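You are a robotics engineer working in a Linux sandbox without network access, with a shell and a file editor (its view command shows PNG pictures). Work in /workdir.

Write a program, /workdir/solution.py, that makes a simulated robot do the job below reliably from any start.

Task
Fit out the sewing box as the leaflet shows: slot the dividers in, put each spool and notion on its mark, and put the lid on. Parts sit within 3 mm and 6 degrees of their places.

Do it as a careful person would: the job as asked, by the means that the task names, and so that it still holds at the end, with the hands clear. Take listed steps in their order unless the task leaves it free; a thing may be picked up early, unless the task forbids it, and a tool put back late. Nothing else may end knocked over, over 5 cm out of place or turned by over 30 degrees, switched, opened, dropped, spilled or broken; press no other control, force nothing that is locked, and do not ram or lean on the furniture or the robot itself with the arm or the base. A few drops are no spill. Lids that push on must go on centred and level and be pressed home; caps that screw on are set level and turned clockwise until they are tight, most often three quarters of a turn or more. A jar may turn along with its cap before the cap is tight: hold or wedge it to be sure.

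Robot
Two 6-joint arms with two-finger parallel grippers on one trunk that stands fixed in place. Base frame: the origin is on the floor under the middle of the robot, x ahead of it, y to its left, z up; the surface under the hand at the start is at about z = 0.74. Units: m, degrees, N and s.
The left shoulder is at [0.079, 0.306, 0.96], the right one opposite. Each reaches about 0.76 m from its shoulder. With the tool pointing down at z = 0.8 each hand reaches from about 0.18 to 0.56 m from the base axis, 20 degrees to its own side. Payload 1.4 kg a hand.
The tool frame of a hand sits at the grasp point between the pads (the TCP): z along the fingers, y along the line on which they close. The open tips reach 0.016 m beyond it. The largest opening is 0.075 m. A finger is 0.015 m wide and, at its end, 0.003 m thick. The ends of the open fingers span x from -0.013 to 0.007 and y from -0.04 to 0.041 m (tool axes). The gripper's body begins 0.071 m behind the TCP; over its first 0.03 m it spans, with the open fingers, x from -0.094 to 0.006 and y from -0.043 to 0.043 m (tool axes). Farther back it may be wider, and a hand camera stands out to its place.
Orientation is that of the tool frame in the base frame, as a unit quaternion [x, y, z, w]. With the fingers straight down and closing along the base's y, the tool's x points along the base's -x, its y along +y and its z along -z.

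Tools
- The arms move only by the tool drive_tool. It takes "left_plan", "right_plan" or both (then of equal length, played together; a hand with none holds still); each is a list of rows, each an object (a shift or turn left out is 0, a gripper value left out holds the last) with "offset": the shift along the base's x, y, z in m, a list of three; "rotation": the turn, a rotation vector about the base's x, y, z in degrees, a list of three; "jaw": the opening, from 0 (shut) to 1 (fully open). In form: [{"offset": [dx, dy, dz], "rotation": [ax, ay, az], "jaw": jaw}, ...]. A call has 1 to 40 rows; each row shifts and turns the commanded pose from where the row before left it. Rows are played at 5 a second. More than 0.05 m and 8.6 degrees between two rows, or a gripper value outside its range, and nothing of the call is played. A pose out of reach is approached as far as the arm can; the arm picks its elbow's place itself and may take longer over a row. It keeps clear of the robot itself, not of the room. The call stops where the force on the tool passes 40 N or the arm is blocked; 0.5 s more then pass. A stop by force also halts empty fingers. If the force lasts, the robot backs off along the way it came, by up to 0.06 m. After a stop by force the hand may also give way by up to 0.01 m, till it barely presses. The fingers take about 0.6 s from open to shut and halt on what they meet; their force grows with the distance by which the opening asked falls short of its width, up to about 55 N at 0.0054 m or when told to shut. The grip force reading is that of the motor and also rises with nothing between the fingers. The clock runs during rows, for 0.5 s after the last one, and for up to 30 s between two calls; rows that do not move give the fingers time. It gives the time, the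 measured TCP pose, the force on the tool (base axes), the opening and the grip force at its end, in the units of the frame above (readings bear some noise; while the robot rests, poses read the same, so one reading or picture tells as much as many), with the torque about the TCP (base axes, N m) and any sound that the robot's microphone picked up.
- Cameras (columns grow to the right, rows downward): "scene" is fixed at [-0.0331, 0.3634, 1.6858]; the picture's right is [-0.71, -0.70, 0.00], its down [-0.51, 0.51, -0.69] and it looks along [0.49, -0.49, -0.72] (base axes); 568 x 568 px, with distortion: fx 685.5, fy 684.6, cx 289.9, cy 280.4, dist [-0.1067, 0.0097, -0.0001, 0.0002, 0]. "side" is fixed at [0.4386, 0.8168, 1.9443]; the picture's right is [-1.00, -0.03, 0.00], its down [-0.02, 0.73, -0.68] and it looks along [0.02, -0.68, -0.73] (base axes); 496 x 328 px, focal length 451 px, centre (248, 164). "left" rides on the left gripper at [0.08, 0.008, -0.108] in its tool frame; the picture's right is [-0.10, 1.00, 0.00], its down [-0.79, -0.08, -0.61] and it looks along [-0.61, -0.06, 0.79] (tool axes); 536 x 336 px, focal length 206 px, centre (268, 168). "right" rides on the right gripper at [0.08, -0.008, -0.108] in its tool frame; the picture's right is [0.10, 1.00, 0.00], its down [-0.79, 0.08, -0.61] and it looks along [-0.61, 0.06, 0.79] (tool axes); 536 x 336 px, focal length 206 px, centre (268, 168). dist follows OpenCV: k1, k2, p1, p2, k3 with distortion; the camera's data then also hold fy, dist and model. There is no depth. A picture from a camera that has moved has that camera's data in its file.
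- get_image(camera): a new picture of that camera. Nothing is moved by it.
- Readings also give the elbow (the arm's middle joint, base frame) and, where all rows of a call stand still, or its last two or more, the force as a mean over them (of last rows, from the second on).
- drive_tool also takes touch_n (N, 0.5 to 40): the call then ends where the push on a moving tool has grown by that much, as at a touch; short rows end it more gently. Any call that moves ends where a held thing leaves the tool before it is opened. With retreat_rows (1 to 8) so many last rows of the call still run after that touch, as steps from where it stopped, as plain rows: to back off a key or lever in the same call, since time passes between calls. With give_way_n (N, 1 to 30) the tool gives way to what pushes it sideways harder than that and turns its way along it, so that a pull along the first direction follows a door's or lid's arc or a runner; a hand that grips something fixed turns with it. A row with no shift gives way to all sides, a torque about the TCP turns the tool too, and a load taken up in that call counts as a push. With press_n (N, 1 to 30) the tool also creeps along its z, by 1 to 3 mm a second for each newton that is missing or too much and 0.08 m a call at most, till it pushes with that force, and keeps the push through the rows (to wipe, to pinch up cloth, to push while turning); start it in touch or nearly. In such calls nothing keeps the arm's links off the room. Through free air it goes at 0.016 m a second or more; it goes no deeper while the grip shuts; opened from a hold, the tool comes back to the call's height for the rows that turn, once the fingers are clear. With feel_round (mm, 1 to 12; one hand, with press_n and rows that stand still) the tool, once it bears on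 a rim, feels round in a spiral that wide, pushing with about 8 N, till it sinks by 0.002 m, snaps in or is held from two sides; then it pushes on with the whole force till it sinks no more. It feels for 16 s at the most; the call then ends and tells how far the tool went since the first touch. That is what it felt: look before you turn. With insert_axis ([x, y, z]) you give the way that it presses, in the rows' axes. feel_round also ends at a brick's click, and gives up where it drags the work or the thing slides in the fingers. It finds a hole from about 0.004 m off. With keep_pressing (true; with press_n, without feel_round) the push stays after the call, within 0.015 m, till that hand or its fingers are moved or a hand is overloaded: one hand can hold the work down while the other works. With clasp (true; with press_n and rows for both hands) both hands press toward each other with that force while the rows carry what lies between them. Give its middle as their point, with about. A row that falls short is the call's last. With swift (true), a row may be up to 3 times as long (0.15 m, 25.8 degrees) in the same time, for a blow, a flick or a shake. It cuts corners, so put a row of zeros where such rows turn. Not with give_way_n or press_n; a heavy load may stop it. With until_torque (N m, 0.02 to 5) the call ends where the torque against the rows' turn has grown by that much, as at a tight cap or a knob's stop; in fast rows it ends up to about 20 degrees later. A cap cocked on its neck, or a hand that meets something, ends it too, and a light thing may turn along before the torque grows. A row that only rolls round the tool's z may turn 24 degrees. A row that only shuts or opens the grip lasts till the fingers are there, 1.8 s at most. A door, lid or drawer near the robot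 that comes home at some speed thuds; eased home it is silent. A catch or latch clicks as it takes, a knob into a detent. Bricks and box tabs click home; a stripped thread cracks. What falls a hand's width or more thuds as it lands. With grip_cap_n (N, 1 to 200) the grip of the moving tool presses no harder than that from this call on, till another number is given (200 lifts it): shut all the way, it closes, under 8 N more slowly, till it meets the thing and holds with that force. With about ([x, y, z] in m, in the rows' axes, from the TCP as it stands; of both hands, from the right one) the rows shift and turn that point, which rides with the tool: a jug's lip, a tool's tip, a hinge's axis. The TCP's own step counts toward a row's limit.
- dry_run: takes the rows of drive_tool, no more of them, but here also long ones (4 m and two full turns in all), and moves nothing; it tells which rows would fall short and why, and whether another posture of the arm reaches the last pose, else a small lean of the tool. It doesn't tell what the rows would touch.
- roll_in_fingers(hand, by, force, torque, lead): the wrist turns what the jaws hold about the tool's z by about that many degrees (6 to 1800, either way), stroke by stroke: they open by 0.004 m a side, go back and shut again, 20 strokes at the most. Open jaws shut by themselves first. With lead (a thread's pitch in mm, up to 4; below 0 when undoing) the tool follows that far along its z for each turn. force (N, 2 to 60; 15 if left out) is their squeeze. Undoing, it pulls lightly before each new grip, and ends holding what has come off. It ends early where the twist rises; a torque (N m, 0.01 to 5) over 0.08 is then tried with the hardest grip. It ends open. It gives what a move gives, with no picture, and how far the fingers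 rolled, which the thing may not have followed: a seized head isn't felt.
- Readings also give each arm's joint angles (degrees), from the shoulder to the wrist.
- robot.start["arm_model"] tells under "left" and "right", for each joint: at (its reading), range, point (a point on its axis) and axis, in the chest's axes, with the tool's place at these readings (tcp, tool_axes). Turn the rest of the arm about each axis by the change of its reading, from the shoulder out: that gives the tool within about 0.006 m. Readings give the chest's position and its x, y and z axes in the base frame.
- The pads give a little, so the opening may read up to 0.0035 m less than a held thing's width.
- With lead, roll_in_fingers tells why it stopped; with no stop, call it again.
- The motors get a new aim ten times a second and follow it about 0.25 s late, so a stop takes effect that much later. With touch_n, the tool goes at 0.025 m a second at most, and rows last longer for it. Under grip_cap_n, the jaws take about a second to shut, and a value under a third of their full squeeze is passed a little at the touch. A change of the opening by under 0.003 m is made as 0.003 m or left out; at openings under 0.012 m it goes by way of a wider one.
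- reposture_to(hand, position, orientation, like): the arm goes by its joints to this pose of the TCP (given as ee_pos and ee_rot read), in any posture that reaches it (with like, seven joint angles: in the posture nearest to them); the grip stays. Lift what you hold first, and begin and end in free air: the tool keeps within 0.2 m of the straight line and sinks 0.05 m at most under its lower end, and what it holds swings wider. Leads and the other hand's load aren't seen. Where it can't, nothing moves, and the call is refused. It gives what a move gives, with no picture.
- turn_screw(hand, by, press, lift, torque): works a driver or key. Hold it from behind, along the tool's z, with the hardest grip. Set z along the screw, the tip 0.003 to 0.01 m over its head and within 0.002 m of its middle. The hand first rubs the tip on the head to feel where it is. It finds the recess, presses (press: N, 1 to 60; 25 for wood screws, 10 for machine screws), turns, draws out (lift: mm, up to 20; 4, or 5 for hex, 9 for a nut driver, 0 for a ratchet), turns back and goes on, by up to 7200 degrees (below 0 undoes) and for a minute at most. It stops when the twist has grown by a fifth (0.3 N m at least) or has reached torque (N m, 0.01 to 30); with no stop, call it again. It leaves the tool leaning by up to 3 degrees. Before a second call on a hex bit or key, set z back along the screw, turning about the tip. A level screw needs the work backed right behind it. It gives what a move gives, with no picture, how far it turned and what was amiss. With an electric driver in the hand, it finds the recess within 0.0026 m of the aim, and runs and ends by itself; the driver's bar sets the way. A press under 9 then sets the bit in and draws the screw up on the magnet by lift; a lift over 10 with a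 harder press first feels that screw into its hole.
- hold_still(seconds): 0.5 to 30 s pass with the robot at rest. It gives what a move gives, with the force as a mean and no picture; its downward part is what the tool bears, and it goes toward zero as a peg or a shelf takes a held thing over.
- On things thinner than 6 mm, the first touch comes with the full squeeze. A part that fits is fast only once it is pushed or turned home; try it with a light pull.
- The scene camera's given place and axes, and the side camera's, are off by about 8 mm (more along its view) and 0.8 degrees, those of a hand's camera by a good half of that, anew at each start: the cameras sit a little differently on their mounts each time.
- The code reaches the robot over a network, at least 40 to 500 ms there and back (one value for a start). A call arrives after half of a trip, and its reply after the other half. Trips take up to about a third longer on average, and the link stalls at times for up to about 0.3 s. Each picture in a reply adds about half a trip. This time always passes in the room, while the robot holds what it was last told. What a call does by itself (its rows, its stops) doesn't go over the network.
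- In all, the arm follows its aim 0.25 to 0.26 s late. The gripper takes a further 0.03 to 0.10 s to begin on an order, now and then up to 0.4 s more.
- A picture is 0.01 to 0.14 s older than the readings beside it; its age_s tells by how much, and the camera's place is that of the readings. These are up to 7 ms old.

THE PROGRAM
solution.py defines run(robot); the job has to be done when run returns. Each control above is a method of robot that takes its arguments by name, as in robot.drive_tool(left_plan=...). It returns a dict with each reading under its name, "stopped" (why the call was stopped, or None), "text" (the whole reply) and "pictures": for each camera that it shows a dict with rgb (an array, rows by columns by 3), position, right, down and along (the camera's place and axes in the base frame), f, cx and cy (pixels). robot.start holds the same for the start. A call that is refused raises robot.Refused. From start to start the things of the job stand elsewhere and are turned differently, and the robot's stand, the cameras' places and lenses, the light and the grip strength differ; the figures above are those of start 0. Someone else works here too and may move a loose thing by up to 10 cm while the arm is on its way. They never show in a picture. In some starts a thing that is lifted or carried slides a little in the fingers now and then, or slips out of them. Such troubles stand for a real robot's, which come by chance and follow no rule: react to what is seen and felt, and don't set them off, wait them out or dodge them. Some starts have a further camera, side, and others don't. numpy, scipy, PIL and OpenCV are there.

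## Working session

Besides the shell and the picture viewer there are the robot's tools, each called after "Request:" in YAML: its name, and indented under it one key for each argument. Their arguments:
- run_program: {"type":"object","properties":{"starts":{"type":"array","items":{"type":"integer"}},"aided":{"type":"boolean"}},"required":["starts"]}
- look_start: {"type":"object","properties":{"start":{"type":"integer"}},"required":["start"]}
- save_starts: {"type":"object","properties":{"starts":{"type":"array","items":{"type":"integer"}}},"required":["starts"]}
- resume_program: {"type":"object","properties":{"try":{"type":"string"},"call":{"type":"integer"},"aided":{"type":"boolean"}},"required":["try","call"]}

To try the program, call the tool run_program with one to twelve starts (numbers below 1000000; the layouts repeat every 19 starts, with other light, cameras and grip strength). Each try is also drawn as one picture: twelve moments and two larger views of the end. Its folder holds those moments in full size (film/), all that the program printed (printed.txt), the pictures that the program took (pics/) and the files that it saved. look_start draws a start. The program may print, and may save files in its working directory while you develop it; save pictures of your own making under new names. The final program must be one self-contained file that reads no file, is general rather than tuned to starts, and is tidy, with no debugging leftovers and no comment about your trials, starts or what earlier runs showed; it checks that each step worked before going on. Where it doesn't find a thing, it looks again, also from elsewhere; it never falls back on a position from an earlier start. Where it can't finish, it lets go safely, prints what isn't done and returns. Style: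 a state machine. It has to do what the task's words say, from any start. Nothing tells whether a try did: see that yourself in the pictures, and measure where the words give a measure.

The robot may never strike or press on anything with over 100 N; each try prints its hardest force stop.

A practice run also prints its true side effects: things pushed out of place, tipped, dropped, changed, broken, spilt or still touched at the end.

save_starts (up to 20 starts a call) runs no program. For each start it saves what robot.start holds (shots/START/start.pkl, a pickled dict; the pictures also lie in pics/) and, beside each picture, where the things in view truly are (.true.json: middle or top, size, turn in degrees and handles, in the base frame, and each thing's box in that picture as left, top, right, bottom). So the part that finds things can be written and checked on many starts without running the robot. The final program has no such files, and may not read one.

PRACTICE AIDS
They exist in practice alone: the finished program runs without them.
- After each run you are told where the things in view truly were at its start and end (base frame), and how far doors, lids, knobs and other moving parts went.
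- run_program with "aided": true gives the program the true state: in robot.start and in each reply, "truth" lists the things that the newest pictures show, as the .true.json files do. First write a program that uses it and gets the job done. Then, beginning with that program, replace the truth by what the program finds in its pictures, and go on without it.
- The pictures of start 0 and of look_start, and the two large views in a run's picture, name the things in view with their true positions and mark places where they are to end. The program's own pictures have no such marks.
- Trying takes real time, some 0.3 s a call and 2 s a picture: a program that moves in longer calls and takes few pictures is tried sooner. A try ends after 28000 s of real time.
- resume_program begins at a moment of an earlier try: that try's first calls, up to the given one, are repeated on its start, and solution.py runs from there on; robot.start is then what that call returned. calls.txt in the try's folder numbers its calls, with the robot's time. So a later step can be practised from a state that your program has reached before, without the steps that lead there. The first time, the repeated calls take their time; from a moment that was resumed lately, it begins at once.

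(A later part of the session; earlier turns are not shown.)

View /workdir/v/a.png

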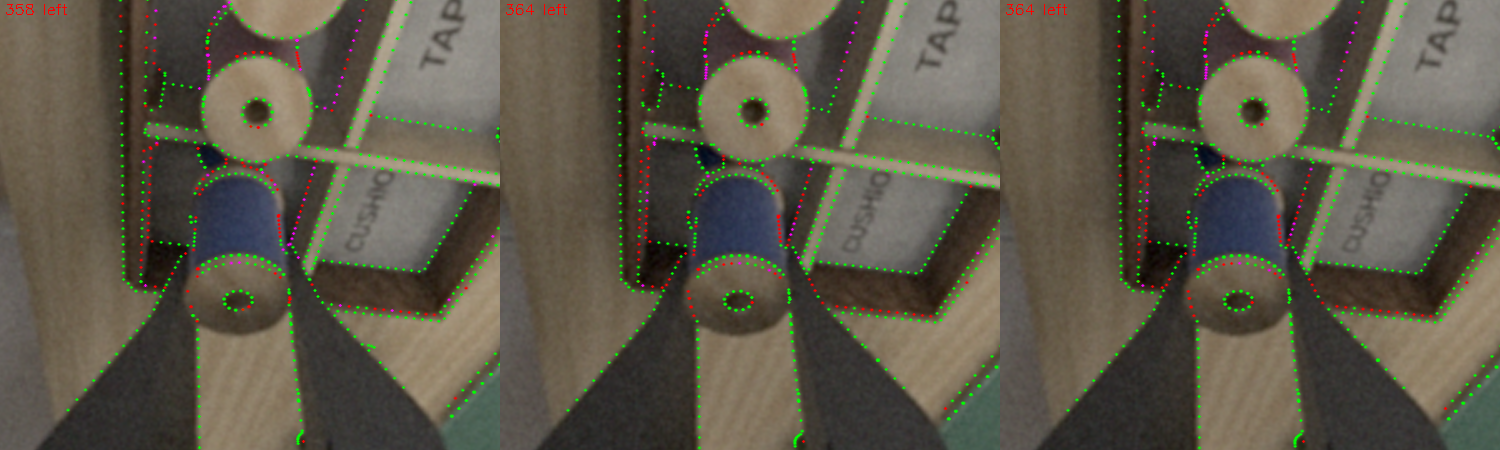

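```bash
cd /workdir; ls; wc -l src/*; cat src/s8_job.py
```

```text
ak.py
b_doubt.py
b_gain.py
b_hand.py
b_lid.py
b_load.py
b_match.py
b_rest.py
b_show.py
b_size.py
b_tilt.py
b_tilt2.py
b_view.py
b_view2.py
b_view3.py
bench.py
bench_make.py
brief.py
build.sh
bundle.py
calls.py
dev.py
dims.py
ds.py
ex_lib.py
f_all.py
f_body.py
f_dims.py
f_ff.py
f_fing.py
f_fric.py
f_fric2.py
f_fric3.py
f_fric4.py
f_fric5.py
f_intr.py
f_intr2.py
f_k1.py
f_k2.py
f_k3.py
f_k4.py
f_kin.py
f_pal.py
f_pal2.py
f_small.py
final.sh
flow.py
geo.py
hook_drop.py
lib.py
mont.py
old
pics
rerun.py
rp.py
runs
shots
show.py
solution.py
src
start0
sub.py
t1.py
t_cal.py
t_drift.py
t_find.py
t_floor.py
t_leaf.py
t_leaf2.py
t_leaf3.py
t_leaf4.py
t_margin.py
t_n.py
t_plan.py
t_plan2.py
t_q.py
t_self.py
t_trunk.py
t_zoom.py
tools.py
v
vis0.py
x_box.py
x_dith.py
x_survey.py
   163 src/s0_geom.py
   126 src/s1_solid.py
    52 src/s1a_paint.py
    95 src/s2_shapes.py
   196 src/s3_model.py
   255 src/s4_vision.py
   145 src/s5_robot.py
   297 src/s6_scene.py
   427 src/s7_plan.py
   580 src/s8_job.py
  2336 total
# --------------------------------------------------------------------- job

# Pairs of poses (x, y, z, heading, tilt), left and right, that overlook the workplace.
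SURVEY = [((300, 60, 950, 0, 8), (300, -380, 950, 0, 8)),
          ((450, 80, 930, 0, 25), (380, -330, 900, 50, 15)),
          ((380, 150, 900, 50, 15), (460, -450, 930, -15, 25)),
          ((440, 290, 930, 0, 25), (460, -150, 930, 0, 25)),
          ((360, 300, 900, -55, 15), (380, -200, 900, -55, 15)),
          ((300, 320, 950, 0, 8), (300, -130, 950, 0, 8))]
SECOND_LOOK = [((270, 230, 930, 0, -12), (270, -470, 930, -20, -12)),
               ((290, 0, 930, -35, -10), (400, -500, 920, -45, 15)),
               ((400, 300, 920, 40, 10), (270, -230, 930, 0, -12)),
               ((480, 150, 910, -45, 25), (480, -330, 910, 0, 25))]
MOST_MOVES = 12
MOST_TRIES = 6
PRESS_FORCE = 25


class State(enum.Enum):
    (SURVEY, CHOOSE, SEARCH, APPROACH, GRASP, CARRY, SET_DOWN, REGRIP, HAND_OVER, LINE_UP, INSERT,
     EASE_IN, LOWER, RELEASE, CHECK, DROPPED, REVIEW, PRESS, FINISH, DONE) = range(20)


class Job:
    """The state machine: each state is a method that returns the next state."""

    def __init__(self, robot):
        belief = Belief()
        self.rig = Rig(robot, belief)
        self.scene = Scene(self.rig, belief)
        self.planner = Planner(self.scene)
        self.todo = list(self.planner.seats)
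        self.given_up = []
        self.attempts, self.searches = Counter(), Counter()
        self.move = self.goal = self.origin = self.held_width = None
        self.wanted, self.watchers = [], []
        self.tries = 0
        self.reviewed = self.pressed = self.upright = False

    def run(self):
        state = State.SURVEY
        while state is not State.DONE:
            LOG.state(self, state)  # DEV
            try:
                state = getattr(self, state.name.lower())()
            except Exception as fault:
                LOG(_tb.format_exc())  # DEV
                print(f'The step {state.name} could not be carried out: {fault!r}')
                state = State.DONE if state is State.FINISH else State.FINISH

    # -- helpers

    def overlook(self, poses, widths):
        """Take both hands to a pair of poses and take their pictures."""
        goals = {arm: tool_pose(pose[:3], pose[3] * DEG, pose[4] * DEG)
                 for arm, pose in zip(self.rig.arms, poses)}
        self.rig.travel(goals, dict.fromkeys(goals, widths))
        return [self.rig.picture(arm) for arm in self.rig.arms]

    def has_load(self):
        return self.move.arm.width > self.held_width - min(3.0, self.held_width / 2)

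    def goal_pose(self):
        return self.scene.box.pose() @ self.goal if self.move.final else self.goal

    def load_at(self, height, step=np.eye(4)):
        """The tool's pose with the held thing at a height above its goal, and a step aside."""
        return raised(self.goal_pose() @ step, height) @ inverse(self.move.thing.local)

    def steer_load(self, height, speed=12.0):
        arm, tool = self.move.arm, self.load_at(height)
        if not self.move.final and arm.joints_for(tool) is None:
            # The wrist cannot level it, so it has to pivot in the fingers as it lands.
            tool[:3, :3] = arm.pose()[:3, :3]
        return self.rig.steer(arm, tool, speed)

    def offsets(self, thing, goal):
        """How far the corners or the middle of a thing's foot are from their places at a goal."""
        if thing in self.scene.small:
            foot = carry(inverse(goal), np.r_[carry(goal, thing.solid.middle)[:2],
                                              carry(goal, thing.solid.points)[:, 2].min()])[None]
        else:
            foot = np.array([(-1, -1, 0), (-1, 1, 0), (1, -1, 0), (1, 1, 0)]) * thing.solid.high
        return (carry(thing.pose(), foot) - carry(goal, foot)) @ about(2, yaw_of(goal))

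    def load_offsets(self):
        return self.offsets(self.move.thing, self.goal_pose())

    def is_centred(self, tolerance):
        return (abs(self.load_offsets()[:, :2]) < tolerance).all()

    def centre_load(self, height, tolerance):
        """Steer the held thing over its goal until the joint readings agree."""
        for _ in range(4):
            if not self.steer_load(height) or self.is_centred(tolerance):
                break
        LOG('   centred', self.load_offsets()[[0, -1]].ravel())  # DEV

    def loosen_load(self, slide, pivot):
        """Allow for the held thing having slid and pivoted between the pads.

        A small thing that was taken upright keeps its lean until it has been pushed about.
        """
        thing = self.move.thing
        twist = 0.03 if thing in self.scene.dividers else 0.2
        turn = 0.02 if self.upright and self.tries < 3 else (twist, pivot, twist)
        thing.loosen((0.7 * slide, 0.03, slide), turn)

    def watch(self, touched=False):
        """Look at the held thing and the box; gives the next state if either is lost or has moved."""
        thing, arm = self.move[:2]
        box, before = self.scene.box, self.scene.box.pose()
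        if not self.has_load():
            return State.DROPPED
        self.loosen_load(*(1.2, 2) if touched else (0.5, 0.7))
        if not self.move.final:
            self.scene.look(self.watchers, [thing])
            return None
        if touched:
            box.loosen((1, 1, 0), (0, 0, 0.5))
        self.scene.look(self.watchers, (thing, box))
        if box.local is not None and not differ(box.pose(), before, 15, 10):
            LOG('   seen', self.load_offsets()[[0, -1]].ravel(), arm.force)  # DEV
            return None
        self.rig.steer(arm, raised(arm.pose(), 70), 25)
        if box.local is None:
            self.scene.relocate(box, [self.rig.picture(watcher) for watcher in self.watchers])
        return State.CARRY

    def call_watcher(self, tool):
        """Bring the other hand's camera to look on from the side."""
        arm, other = self.move.arm, self.rig.other(self.move.arm)
        pose = self.planner.viewpoint(other, self.goal_pose(), arm, tool)
        self.watchers = [arm]
        if pose is not None and self.rig.travel({other: pose}, {other: FULL_OPEN}):
            self.watchers.append(other)
        LOG('   watcher', pose is not None and (pose @ other.mount)[:3, 3] - self.goal_pose()[:3, 3])  # DEV

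    def back_off(self, tool):
        """Give up a grasp and remember that it failed."""
        arm = self.move.arm
        self.planner.failures.append((arm, tool))
        self.rig.steer(arm, lifted(arm.pose()), 25)
        return State.CHOOSE

    def seat_in_hand(self):
        """Take the thing to ride with the hand: the pads centre it, and turn a divider flat to them."""
        thing, arm, grip = self.move[:3]
        pose, doubt = thing.pose() @ grip.pose, (1.5, 2, 2)
        self.upright = thing in self.scene.small and self.planner.lean(thing) < 4 * DEG
        if self.upright:
            axis = thing.pose()[:3, 2] * np.sign(thing.pose()[2, 2])
            pose, doubt = frame(pose[:3, 3], rotation(np.cross(axis, UP)) @ pose[:3, :3]), (0.5, 0.15, 0.5)
        off = inverse(arm.pose()) @ pose
        if thing in self.scene.dividers:
            off = frame(off[:3, 3], about(1, rotvec(off[:3, :3])[1]))
            doubt = (0.5 if grip.width < 10 else 3, 2, 0.5)
        thing.put(arm.pose() @ shifted(off, (0, -off[1, 3], 0)) @ inverse(grip.pose), (2, 0.3, 2), doubt, arm)
        arm.held, self.held_width, self.watchers = thing, arm.width, [arm]

    def let_go(self, width):
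        """Open the hand, and take the thing to rest where it was held."""
        thing, arm = self.move[:2]
        scene, pose, goal = self.scene, thing.pose(), self.goal_pose()
        self.rig.jaws(arm, width)
        arm.held = None
        if thing.heft > 1:
            arm.forget_play(scale=2)
        if not self.move.final:
            turn = about(2, yaw_of(pose @ inverse(goal))) @ goal[:3, :3]
            scene.settle(thing, scene.rested(thing.solid, carry(pose, thing.solid.middle), turn))
        elif thing is scene.lid:
            thing.put(pose, (1, 1, 2), 1, scene.box)
        else:
            shift = carry(pose, thing.solid.middle) - carry(goal, thing.solid.middle)
            lean = 0.4 if thing in (scene.tin, scene.tape, scene.cushion) else 1.5
            thing.put(shifted(goal, shift * (1, 1, 0)), (1, 1, 0.3), (lean, lean, 1), scene.box)

    def ground_load(self):
        """A thing that bears on the floor is as far along the line of sight as the floor is."""
        thing, arm = self.move[:2]
        sight = thing.centre() - (arm.pose() @ arm.mount)[:3, 3]
        step = -sight / sight[2] * self.load_offsets()[:, 2].mean()
        thing.local = inverse(arm.pose()) @ shifted(thing.pose(), step)

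    def try_again(self):
        """Lift the held thing off its seat; after many tries it is put aside instead."""
        thing, arm = self.move[:2]
        self.tries += 1
        self.rig.relax(arm)
        self.steer_load(self.planner.seats[thing].mouth + 6)
        self.scene.box.loosen((1, 1, 0), (0, 0, 0.5))
        if self.tries < MOST_TRIES:
            return State.LINE_UP
        self.planner.failures.append((arm, self.load_at(0)))
        self.move = self.move._replace(goals=[])
        return State.CARRY

    def is_seated(self, thing, slack=0.0):
        """Whether a thing is seen to be at its place in the box."""
        if thing not in self.scene.known() or self.scene.box.local is None:
            return False
        pose = inverse(self.scene.box.pose() @ self.planner.seats[thing].pose) @ thing.pose()
        shift = carry(pose, thing.solid.middle) - thing.solid.middle
        lean = lean_of(pose)
        if self.planner.reversible(thing):
            lean = min(lean, np.pi - lean)
        LOG('   misfit', thing.name, shift, '%.1f deg' % (lean / DEG), '%.1f' % (wrap(2 * yaw_of(pose)) / 2 / DEG))  # DEV
        if thing in self.scene.small:
            return np.linalg.norm(shift) < 1.8 + slack and lean < (4 + 2 * slack) * DEG
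        highest = shift[2] + abs(pose[2, :2]) @ thing.solid.high[:2]
        # The slots and the lip guide what is down in them, so the height tells the most.
        aside = 4 if thing is self.scene.lid else 2.5
        return (np.linalg.norm(shift[:2]) < aside + slack / 2 and shift[2] < 2.2 + slack
                and highest < 3.2 + slack and lean < 5 * DEG and abs(pose[0, 1]) < 3 * DEG)

    # -- states

    def survey(self):
        """Calibrate the arms on the board and find all things."""
        views = []
        for number, poses in enumerate(SURVEY):
            views += self.overlook(poses, 0 if number % 2 else FULL_OPEN)
        if self.scene.find_board(views) < 0.35:
            print('The project board was not found.')
            return State.FINISH
        self.scene.find_all(views)
        return State.CHOOSE

    def choose(self):
        """Decide on the next move."""
        scene, planner = self.scene, self.planner
        needed = [scene.box, *self.todo]
        needed += [scene.rack] * any(thing.holder is scene.rack for thing in needed)
        missing = [thing for thing in needed if thing.local is None]
        self.wanted = [thing for thing in missing if self.searches[thing] < 3]
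        if self.wanted:
            return State.SEARCH
        if scene.box in missing or scene.box in self.given_up:
            return State.FINISH
        self.given_up += [thing for thing in self.todo if thing not in scene.known()]
        self.todo = [thing for thing in self.todo if thing not in self.given_up]
        if not self.todo or self.todo == [scene.lid] and not all(
                self.is_seated(thing, 4) for thing in self.given_up):
            return State.FINISH
        thing = self.todo[0] if planner.box_is_handy() else scene.box
        if thing is scene.lid and not self.reviewed:
            return State.REVIEW
        self.attempts[thing] += 1
        allowed = MOST_MOVES * (3 if thing is scene.box else 1)
        self.move = planner.move_for(thing) if self.attempts[thing] <= allowed else None
        if self.move is None:
            self.given_up.append(thing)
            return State.CHOOSE
        return State.APPROACH

    def search(self):
        """Look over the whole workplace for the things that are lost."""
        scene, views = self.scene, []
        for arm in self.rig.arms:
            self.rig.go_home(arm)
        for tour in (SURVEY, SECOND_LOOK):
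            for poses in tour:
                views += self.overlook(poses, FULL_OPEN)
            fit(scene.belief, views, scene.known(), scene.known() + scene.fingers, (6, 4, 2))
            for thing in self.wanted:
                if thing.local is None:
                    scene.relocate(thing, views)
            if all(thing.local is not None for thing in self.wanted):
                break
        self.searches.update(thing for thing in self.wanted if thing.local is None)
        return State.CHOOSE

    def approach(self):
        """Bring the open hand round the thing, looking on the way down."""
        thing, arm, grip, opening = self.move[:4]
        planned = thing.pose()
        self.rig.go_home(self.rig.other(arm))
        if not self.rig.travel({arm: raised(planned @ grip.pose, 55)}, {arm: opening}):
            return self.back_off(planned @ grip.pose)
        for height in (22, 0, None):
            thing.loosen((1, 1, 0), (0, 0, 1))
            self.scene.look([arm], [thing])
            if thing not in self.scene.known() or differ(thing.pose(), planned, 12, 15):
                self.rig.steer(arm, lifted(arm.pose()), 25)
                return State.CHOOSE
            if height is not None and not self.rig.steer(arm, raised(thing.pose() @ grip.pose, height)):
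                return self.back_off(planned @ grip.pose)
        return State.GRASP

    def grasp(self):
        """Close the hand, lift the thing and see how it sits."""
        thing, arm, grip, opening = self.move[:4]
        self.origin, self.tries, self.pressed = thing.pose(), 0, False
        tool = self.origin @ grip.pose
        for _ in range(3):
            if np.linalg.norm(tool[:3, 3] - arm.pose()[:3, 3]) > 1.3:
                self.rig.steer(arm, tool)
        LOG('   grasp miss', tool[:3, 3] - arm.pose()[:3, 3])  # DEV
        if differ(tool, arm.pose(), 5, 10):
            self.rig.relax(arm)
            thing.loosen((3, 3, 0.3), (1, 1, 3))
            return self.back_off(tool)
        seat = self.planner.seats.get(thing)
        self.rig.jaws(arm, 0, seat.force if seat else 200)
        LOG('   width', arm.width, grip.width, self.rig.reply[arm.name + '_grip_force'])  # DEV
        if not max(grip.width - 6, 1.5) < arm.width < grip.width + 3:
            thing.loosen((5, 5, 0.5), (2, 2, 10))
            if arm.width < 1.5:
                self.scene.lose(thing, [self.origin])
            self.rig.jaws(arm, opening)
            return self.back_off(tool)
        self.seat_in_hand()
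        self.rig.steer(arm, raised(arm.pose(), 30), 8)
        if self.has_load():
            self.rig.steer(arm, lifted(arm.pose(), carry(thing.local, thing.solid.points)), 20)
        if not self.has_load():
            return State.DROPPED
        self.scene.look([arm], [thing])
        return State.CARRY

    def carry(self):
        """Take the thing to above its goal, or to a free spot if that cannot be reached."""
        thing, arm = self.move[:2]
        scene, planner, other = self.scene, self.planner, self.rig.other(arm)
        self.rig.go_home(other)
        self.watchers = [arm]
        self.goal = planner.goal_for(self.move) if scene.box.local is not None else None
        if self.goal is None:
            self.move = self.move._replace(goals=planner.spare_spots(thing), final=False)
            self.goal = planner.goal_for(self.move)
        if self.goal is None or self.tries > MOST_TRIES + 3:
            self.move, self.goal = self.move._replace(final=False), self.origin
        height = 25 + (planner.seats[thing].mouth if self.move.final else 20)
        arrived = self.rig.travel({arm: self.load_at(height)}, speed=25)
        if not self.has_load():
            return State.DROPPED
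        if not arrived and self.goal is not self.origin:
            planner.failures.append((arm, self.load_at(0)))
            self.tries += 1
            return State.CARRY
        self.loosen_load(2, 2)
        if self.move.final and thing not in scene.small:
            self.call_watcher(self.load_at(0))
        if self.move.final:
            return State.LINE_UP
        return State.HAND_OVER if self.goal[2, 3] > CLEAR_HEIGHT else State.SET_DOWN

    def set_down(self):
        """Lower the thing onto a free spot until it bears on it."""
        thing, arm = self.move[:2]
        for height in (10, -2):
            if trouble := self.watch():
                return trouble
            if self.goal is not self.origin and not self.planner.is_free(thing, self.goal):
                return State.CARRY
            hanging = arm.force[2]
            self.steer_load(height, 8)
        for height in (-3.5, -5):
            if arm.force[2] < hanging + 1.2:
                self.steer_load(height)
        LOG('   set down', self.load_offsets()[[0, -1]].ravel(), arm.force, hanging)  # DEV
        standing = thing in self.scene.dividers and lean_of(self.goal) < 45 * DEG
        return State.REGRIP if standing and self.tries < MOST_TRIES else State.RELEASE

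    def regrip(self):
        """Take a new grip on a standing divider, between fingers that keep it from toppling."""
        thing, arm = self.move[:2]
        self.attempts[thing] += 1
        move = self.planner.regrip(thing, arm) if self.attempts[thing] < MOST_MOVES else None
        if move is None or thing is not self.todo[0] or not self.planner.box_is_handy():
            return State.RELEASE
        self.steer_load(0)
        self.let_go(move.opening)
        self.move = move
        self.rig.steer(arm, thing.pose() @ move.grip.pose, 4)
        return State.GRASP

    def hand_over(self):
        """Pass a divider that is held by its edges to the other hand, which takes it by its faces."""
        thing, giver = self.move[:2]
        if trouble := self.watch():
            return trouble
        rig, taker = self.rig, self.rig.other(giver)
        move = self.planner.regrip(thing, taker)
        if move and rig.travel({taker: thing.pose() @ raised(move.grip.pose, 50)}, {taker: move.opening}):
            self.watchers = [giver, taker]
            for gap in (22, 0, 0):
                thing.loosen(0.3, (1.5, 0.2, 0.2))
                if trouble := self.watch():
                    return trouble
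                rig.steer(taker, thing.pose() @ raised(move.grip.pose, gap), 6)
            rig.jaws(taker, 0)
            LOG('   taken', taker.width, (inverse(taker.pose()) @ thing.pose() @ move.grip.pose)[:3, 3], giver.force)  # DEV
            if 1.5 < taker.width < move.grip.width + 3:
                self.move, giver.held = move, None
                self.seat_in_hand()
                rig.jaws(giver, 50)
                rig.steer(giver, giver.pose() @ frame((0, 0, -50)))
                return State.CARRY
            rig.jaws(taker, move.opening)
            rig.steer(taker, thing.pose() @ raised(move.grip.pose, 50))
        self.planner.failures.append((giver, self.load_at(0)))
        self.move = self.move._replace(goals=[])
        return State.CARRY

    def line_up(self):
        """Bring the thing exactly over its seat."""
        seat = self.planner.seats[self.move.thing]
        for step in range(5):
            if trouble := self.watch():
                return trouble
            if self.is_centred(np.array(seat.tolerance) * (1.2 + step / 4)) \
                    and self.load_offsets()[:, 2].max() < seat.mouth + 9:
                break
            self.centre_load(seat.mouth + 5, seat.tolerance)
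        return State.INSERT

    def insert(self):
        """Let the thing down into the mouth of its seat, circling a little to find the way."""
        thing, arm = self.move[:2]
        seat = self.planner.seats[thing]
        heights = (2, 0, -7.5, -10)
        if thing in self.scene.small:
            sway = np.array([1.2, 1.2, 0]) * min(self.tries, 3)
            heights = (2, -1.5, -4, -10) if self.tries else heights
        else:
            sway = np.array([1.5 if thing is self.scene.lid else 0.6, 1.5, 1 / thing.solid.high[0]])
            sway *= 1 + min(self.tries, 3) / 3
        shares = np.linspace(0, 1, 36 if sway.any() else 6)[1:, None]
        swings = sway * np.sin(np.pi * shares) ** 0.5 * np.sin(2 * np.pi * shares * (3, 4, 2.5))
        heights = seat.mouth + np.interp(shares[:, 0], (0, 0.15, 0.8, 1), heights)
        self.rig.glide(arm, [self.load_at(height, flat(x, y, 0, yaw))
                             for height, (x, y, yaw) in zip(heights, swings)])
        if trouble := self.watch(True):
            return trouble
        heights = self.load_offsets()[:, 2]
        if heights.max() < seat.mouth - (6.5 if thing in self.scene.dividers else 3):
            return State.LOWER
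        if thing in self.scene.dividers and np.ptp(heights) > 1.5:
            return State.EASE_IN
        return self.try_again()

    def ease_in(self):
        """One end of a divider is in its slot: press toward that end and sweep the other one in."""
        thing, arm = self.move[:2]
        mouth, half = self.planner.seats[thing].mouth, thing.solid.high[0]
        offsets = self.load_offsets()
        side = 1 if offsets[-1, 2] < offsets[0, 2] else -1
        shares = np.linspace(0, 1, 37)[1:]
        ends = np.c_[3 * np.sin(np.pi * shares) ** 0.5 * np.sin(6 * np.pi * shares),
                     np.interp(shares, (0.12, 1), (9, -2))]
        self.rig.glide(arm, [self.load_at(mouth - 8, frame(
            (2 * side, y / 2, z / 2), about(2, -side * y / 2 / half) @ about(1, side * z / 2 / half)))
            for y, z in ends])
        if trouble := self.watch(True):
            return trouble
        return State.LOWER if self.load_offsets()[:, 2].max() < mouth - 5 else self.try_again()

    def lower(self):
        """Take the thing all the way down, without forcing it."""
        thing, arm, scene = *self.move[:2], self.scene
        if thing is not scene.lid:
            self.steer_load(9, 6)
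            if self.load_offsets()[:, 2].max() > 14:
                return self.try_again()
        guided = thing in (*scene.dividers, *scene.spools.values(), scene.needles)
        for depth in (2, 4, 6, 9):
            tolerance = 3.5 if guided and depth > 2 else (0.7 if thing in scene.small else 1.1) + depth / 6
            if thing in scene.small and not (depth > 2 and self.is_centred(1.0)):
                self.centre_load(3, 0.6)
            self.steer_load(-depth, 6)
            if trouble := self.watch(True):
                return trouble
            height = self.load_offsets()[:, 2].mean()
            if thing is scene.cushion and height < 5 and (arm.force[2] > 1.7 or height > 1.5 - depth):
                self.ground_load()
            offsets = self.load_offsets()
            height = offsets[:, 2].mean()
            if height > 6 or abs(offsets[:, :2]).max() > 5:
                break
            if height < (3 if depth > 2 or arm.force[2] > 2 else 1.3) and self.is_centred(tolerance):
                return State.RELEASE
        return State.RELEASE if thing is scene.lid and height < 6 else self.try_again()

    def release(self):
        """Let go and draw the hand back."""
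        arm, grip = self.move[1:3]
        self.let_go(grip.width + (6 if self.move.final else 14))
        self.rig.steer(arm, raised(arm.pose(), 20), 5)
        self.rig.steer(arm, raised(arm.pose(), 30))
        self.rig.jaws(arm, FULL_OPEN)
        return State.CHECK

    def check(self):
        """See where the thing has come to rest."""
        thing, scene = self.move.thing, self.scene
        if scene.box.local is not None:
            scene.box.loosen((0.5, 0.5, 0), (0, 0, 0.3))
        open_box = self.move.final and thing is not scene.lid
        scene.look(self.watchers, (thing, scene.box) if open_box else (thing,))
        if thing in scene.dividers and self.tries >= MOST_TRIES:
            scene.lose(thing, [self.goal_pose()])
        if self.move.final and self.is_seated(thing, 0.2 * min(self.attempts[thing] - 1, 3)):
            self.todo.remove(thing)
            if thing.holder is None:
                thing.put(thing.pose(), 0.5, 0.5, scene.box)
        elif self.move.final and thing is scene.lid and not self.pressed and self.is_seated(thing, 3.5):
            return State.PRESS
        return State.CHOOSE

    def press(self):
        """Press home a lid that stands proud, with the shut fingers on its knob."""
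        lid, arm = self.move[:2]
        self.pressed = True
        tool = self.planner.pressing_pose(arm, lid)
        self.rig.go_home(self.rig.other(arm))
        if tool is not None and self.rig.travel({arm: raised(tool, 15)}, {arm: 0}):
            for _ in range(2):
                self.rig.steer(arm, raised(tool, 3), 6)
            push = [raised(arm.aim, -depth) for depth in range(2, 72, 2)]
            self.rig.play({arm: push}, rest=0, touch_n=PRESS_FORCE)
            LOG('   pressed', arm.pose()[:3, 3] - tool[:3, 3], arm.force)  # DEV
            self.rig.relax(arm)
            self.rig.steer(arm, raised(tool, 40))
        self.rig.jaws(arm, FULL_OPEN)
        self.call_watcher(arm.pose())
        self.scene.box.loosen((4, 4, 0), (0, 0, 2))
        lid.loosen((0.5, 0.5, 2), (1, 1, 0.5))
        return State.CHECK

    def review(self):
        """Look over everything in the box once more before the lid goes on."""
        scene, arm = self.scene, self.rig.right
        parts = [thing for thing in self.planner.seats if thing is not scene.lid]
        self.rig.go_home(self.rig.left)
        for thing in parts:
            if thing.local is not None:
                thing.loosen((0.7, 0.7, 0.2), 0.5)
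        for heading in (0, 70):
            if scene.box.local is not None and self.rig.travel(
                    {arm: tool_pose(scene.box.pose()[:3, 3] + 95 * UP, heading * DEG)}, {arm: FULL_OPEN}):
                scene.look([arm], [scene.box, *parts])
        amiss = [thing for thing in parts if not self.is_seated(thing, 0.8)]
        self.given_up = [thing for thing in self.given_up if thing in amiss]
        self.todo = [thing for thing in amiss if thing not in self.given_up] + [scene.lid]
        self.reviewed = len(self.todo) == 1
        return State.CHOOSE

    def dropped(self):
        """The thing has left the hand: see where it went."""
        thing, arm = self.move[:2]
        print(f'The {thing.name} slipped out of the fingers.')
        below = self.scene.rested(thing.solid, thing.centre(), self.origin[:3, :3])
        self.scene.lose(thing, [self.origin, below])
        arm.held = None
        self.rig.relax(arm)
        self.rig.jaws(arm, FULL_OPEN)
        self.rig.steer(arm, lifted(arm.pose()), 25)
        # A divider is seen end on from here, so it is left to a search from all sides.
        if thing not in self.scene.dividers:
            self.scene.relocate(thing, self.scene.look(self.watchers))
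        return State.CHOOSE

    def finish(self):
        """Tell what is not done, put back anything that is still held, and clear the hands."""
        undone = [thing.name for thing in self.planner.seats if thing in self.todo + self.given_up]
        print('Not done: ' + ', '.join(undone) if undone else 'The sewing box is fitted out and closed.')
        if self.move is not None and self.move.arm.held is not None:
            self.move, self.goal = self.move._replace(final=False), self.origin
            self.rig.travel({self.move.arm: self.load_at(30)}, speed=25)
            self.steer_load(0, 8)
            self.release()
        for arm in self.rig.arms:
            self.rig.go_home(arm)
        return State.DONE


def run(robot):
    Job(robot).run()
```

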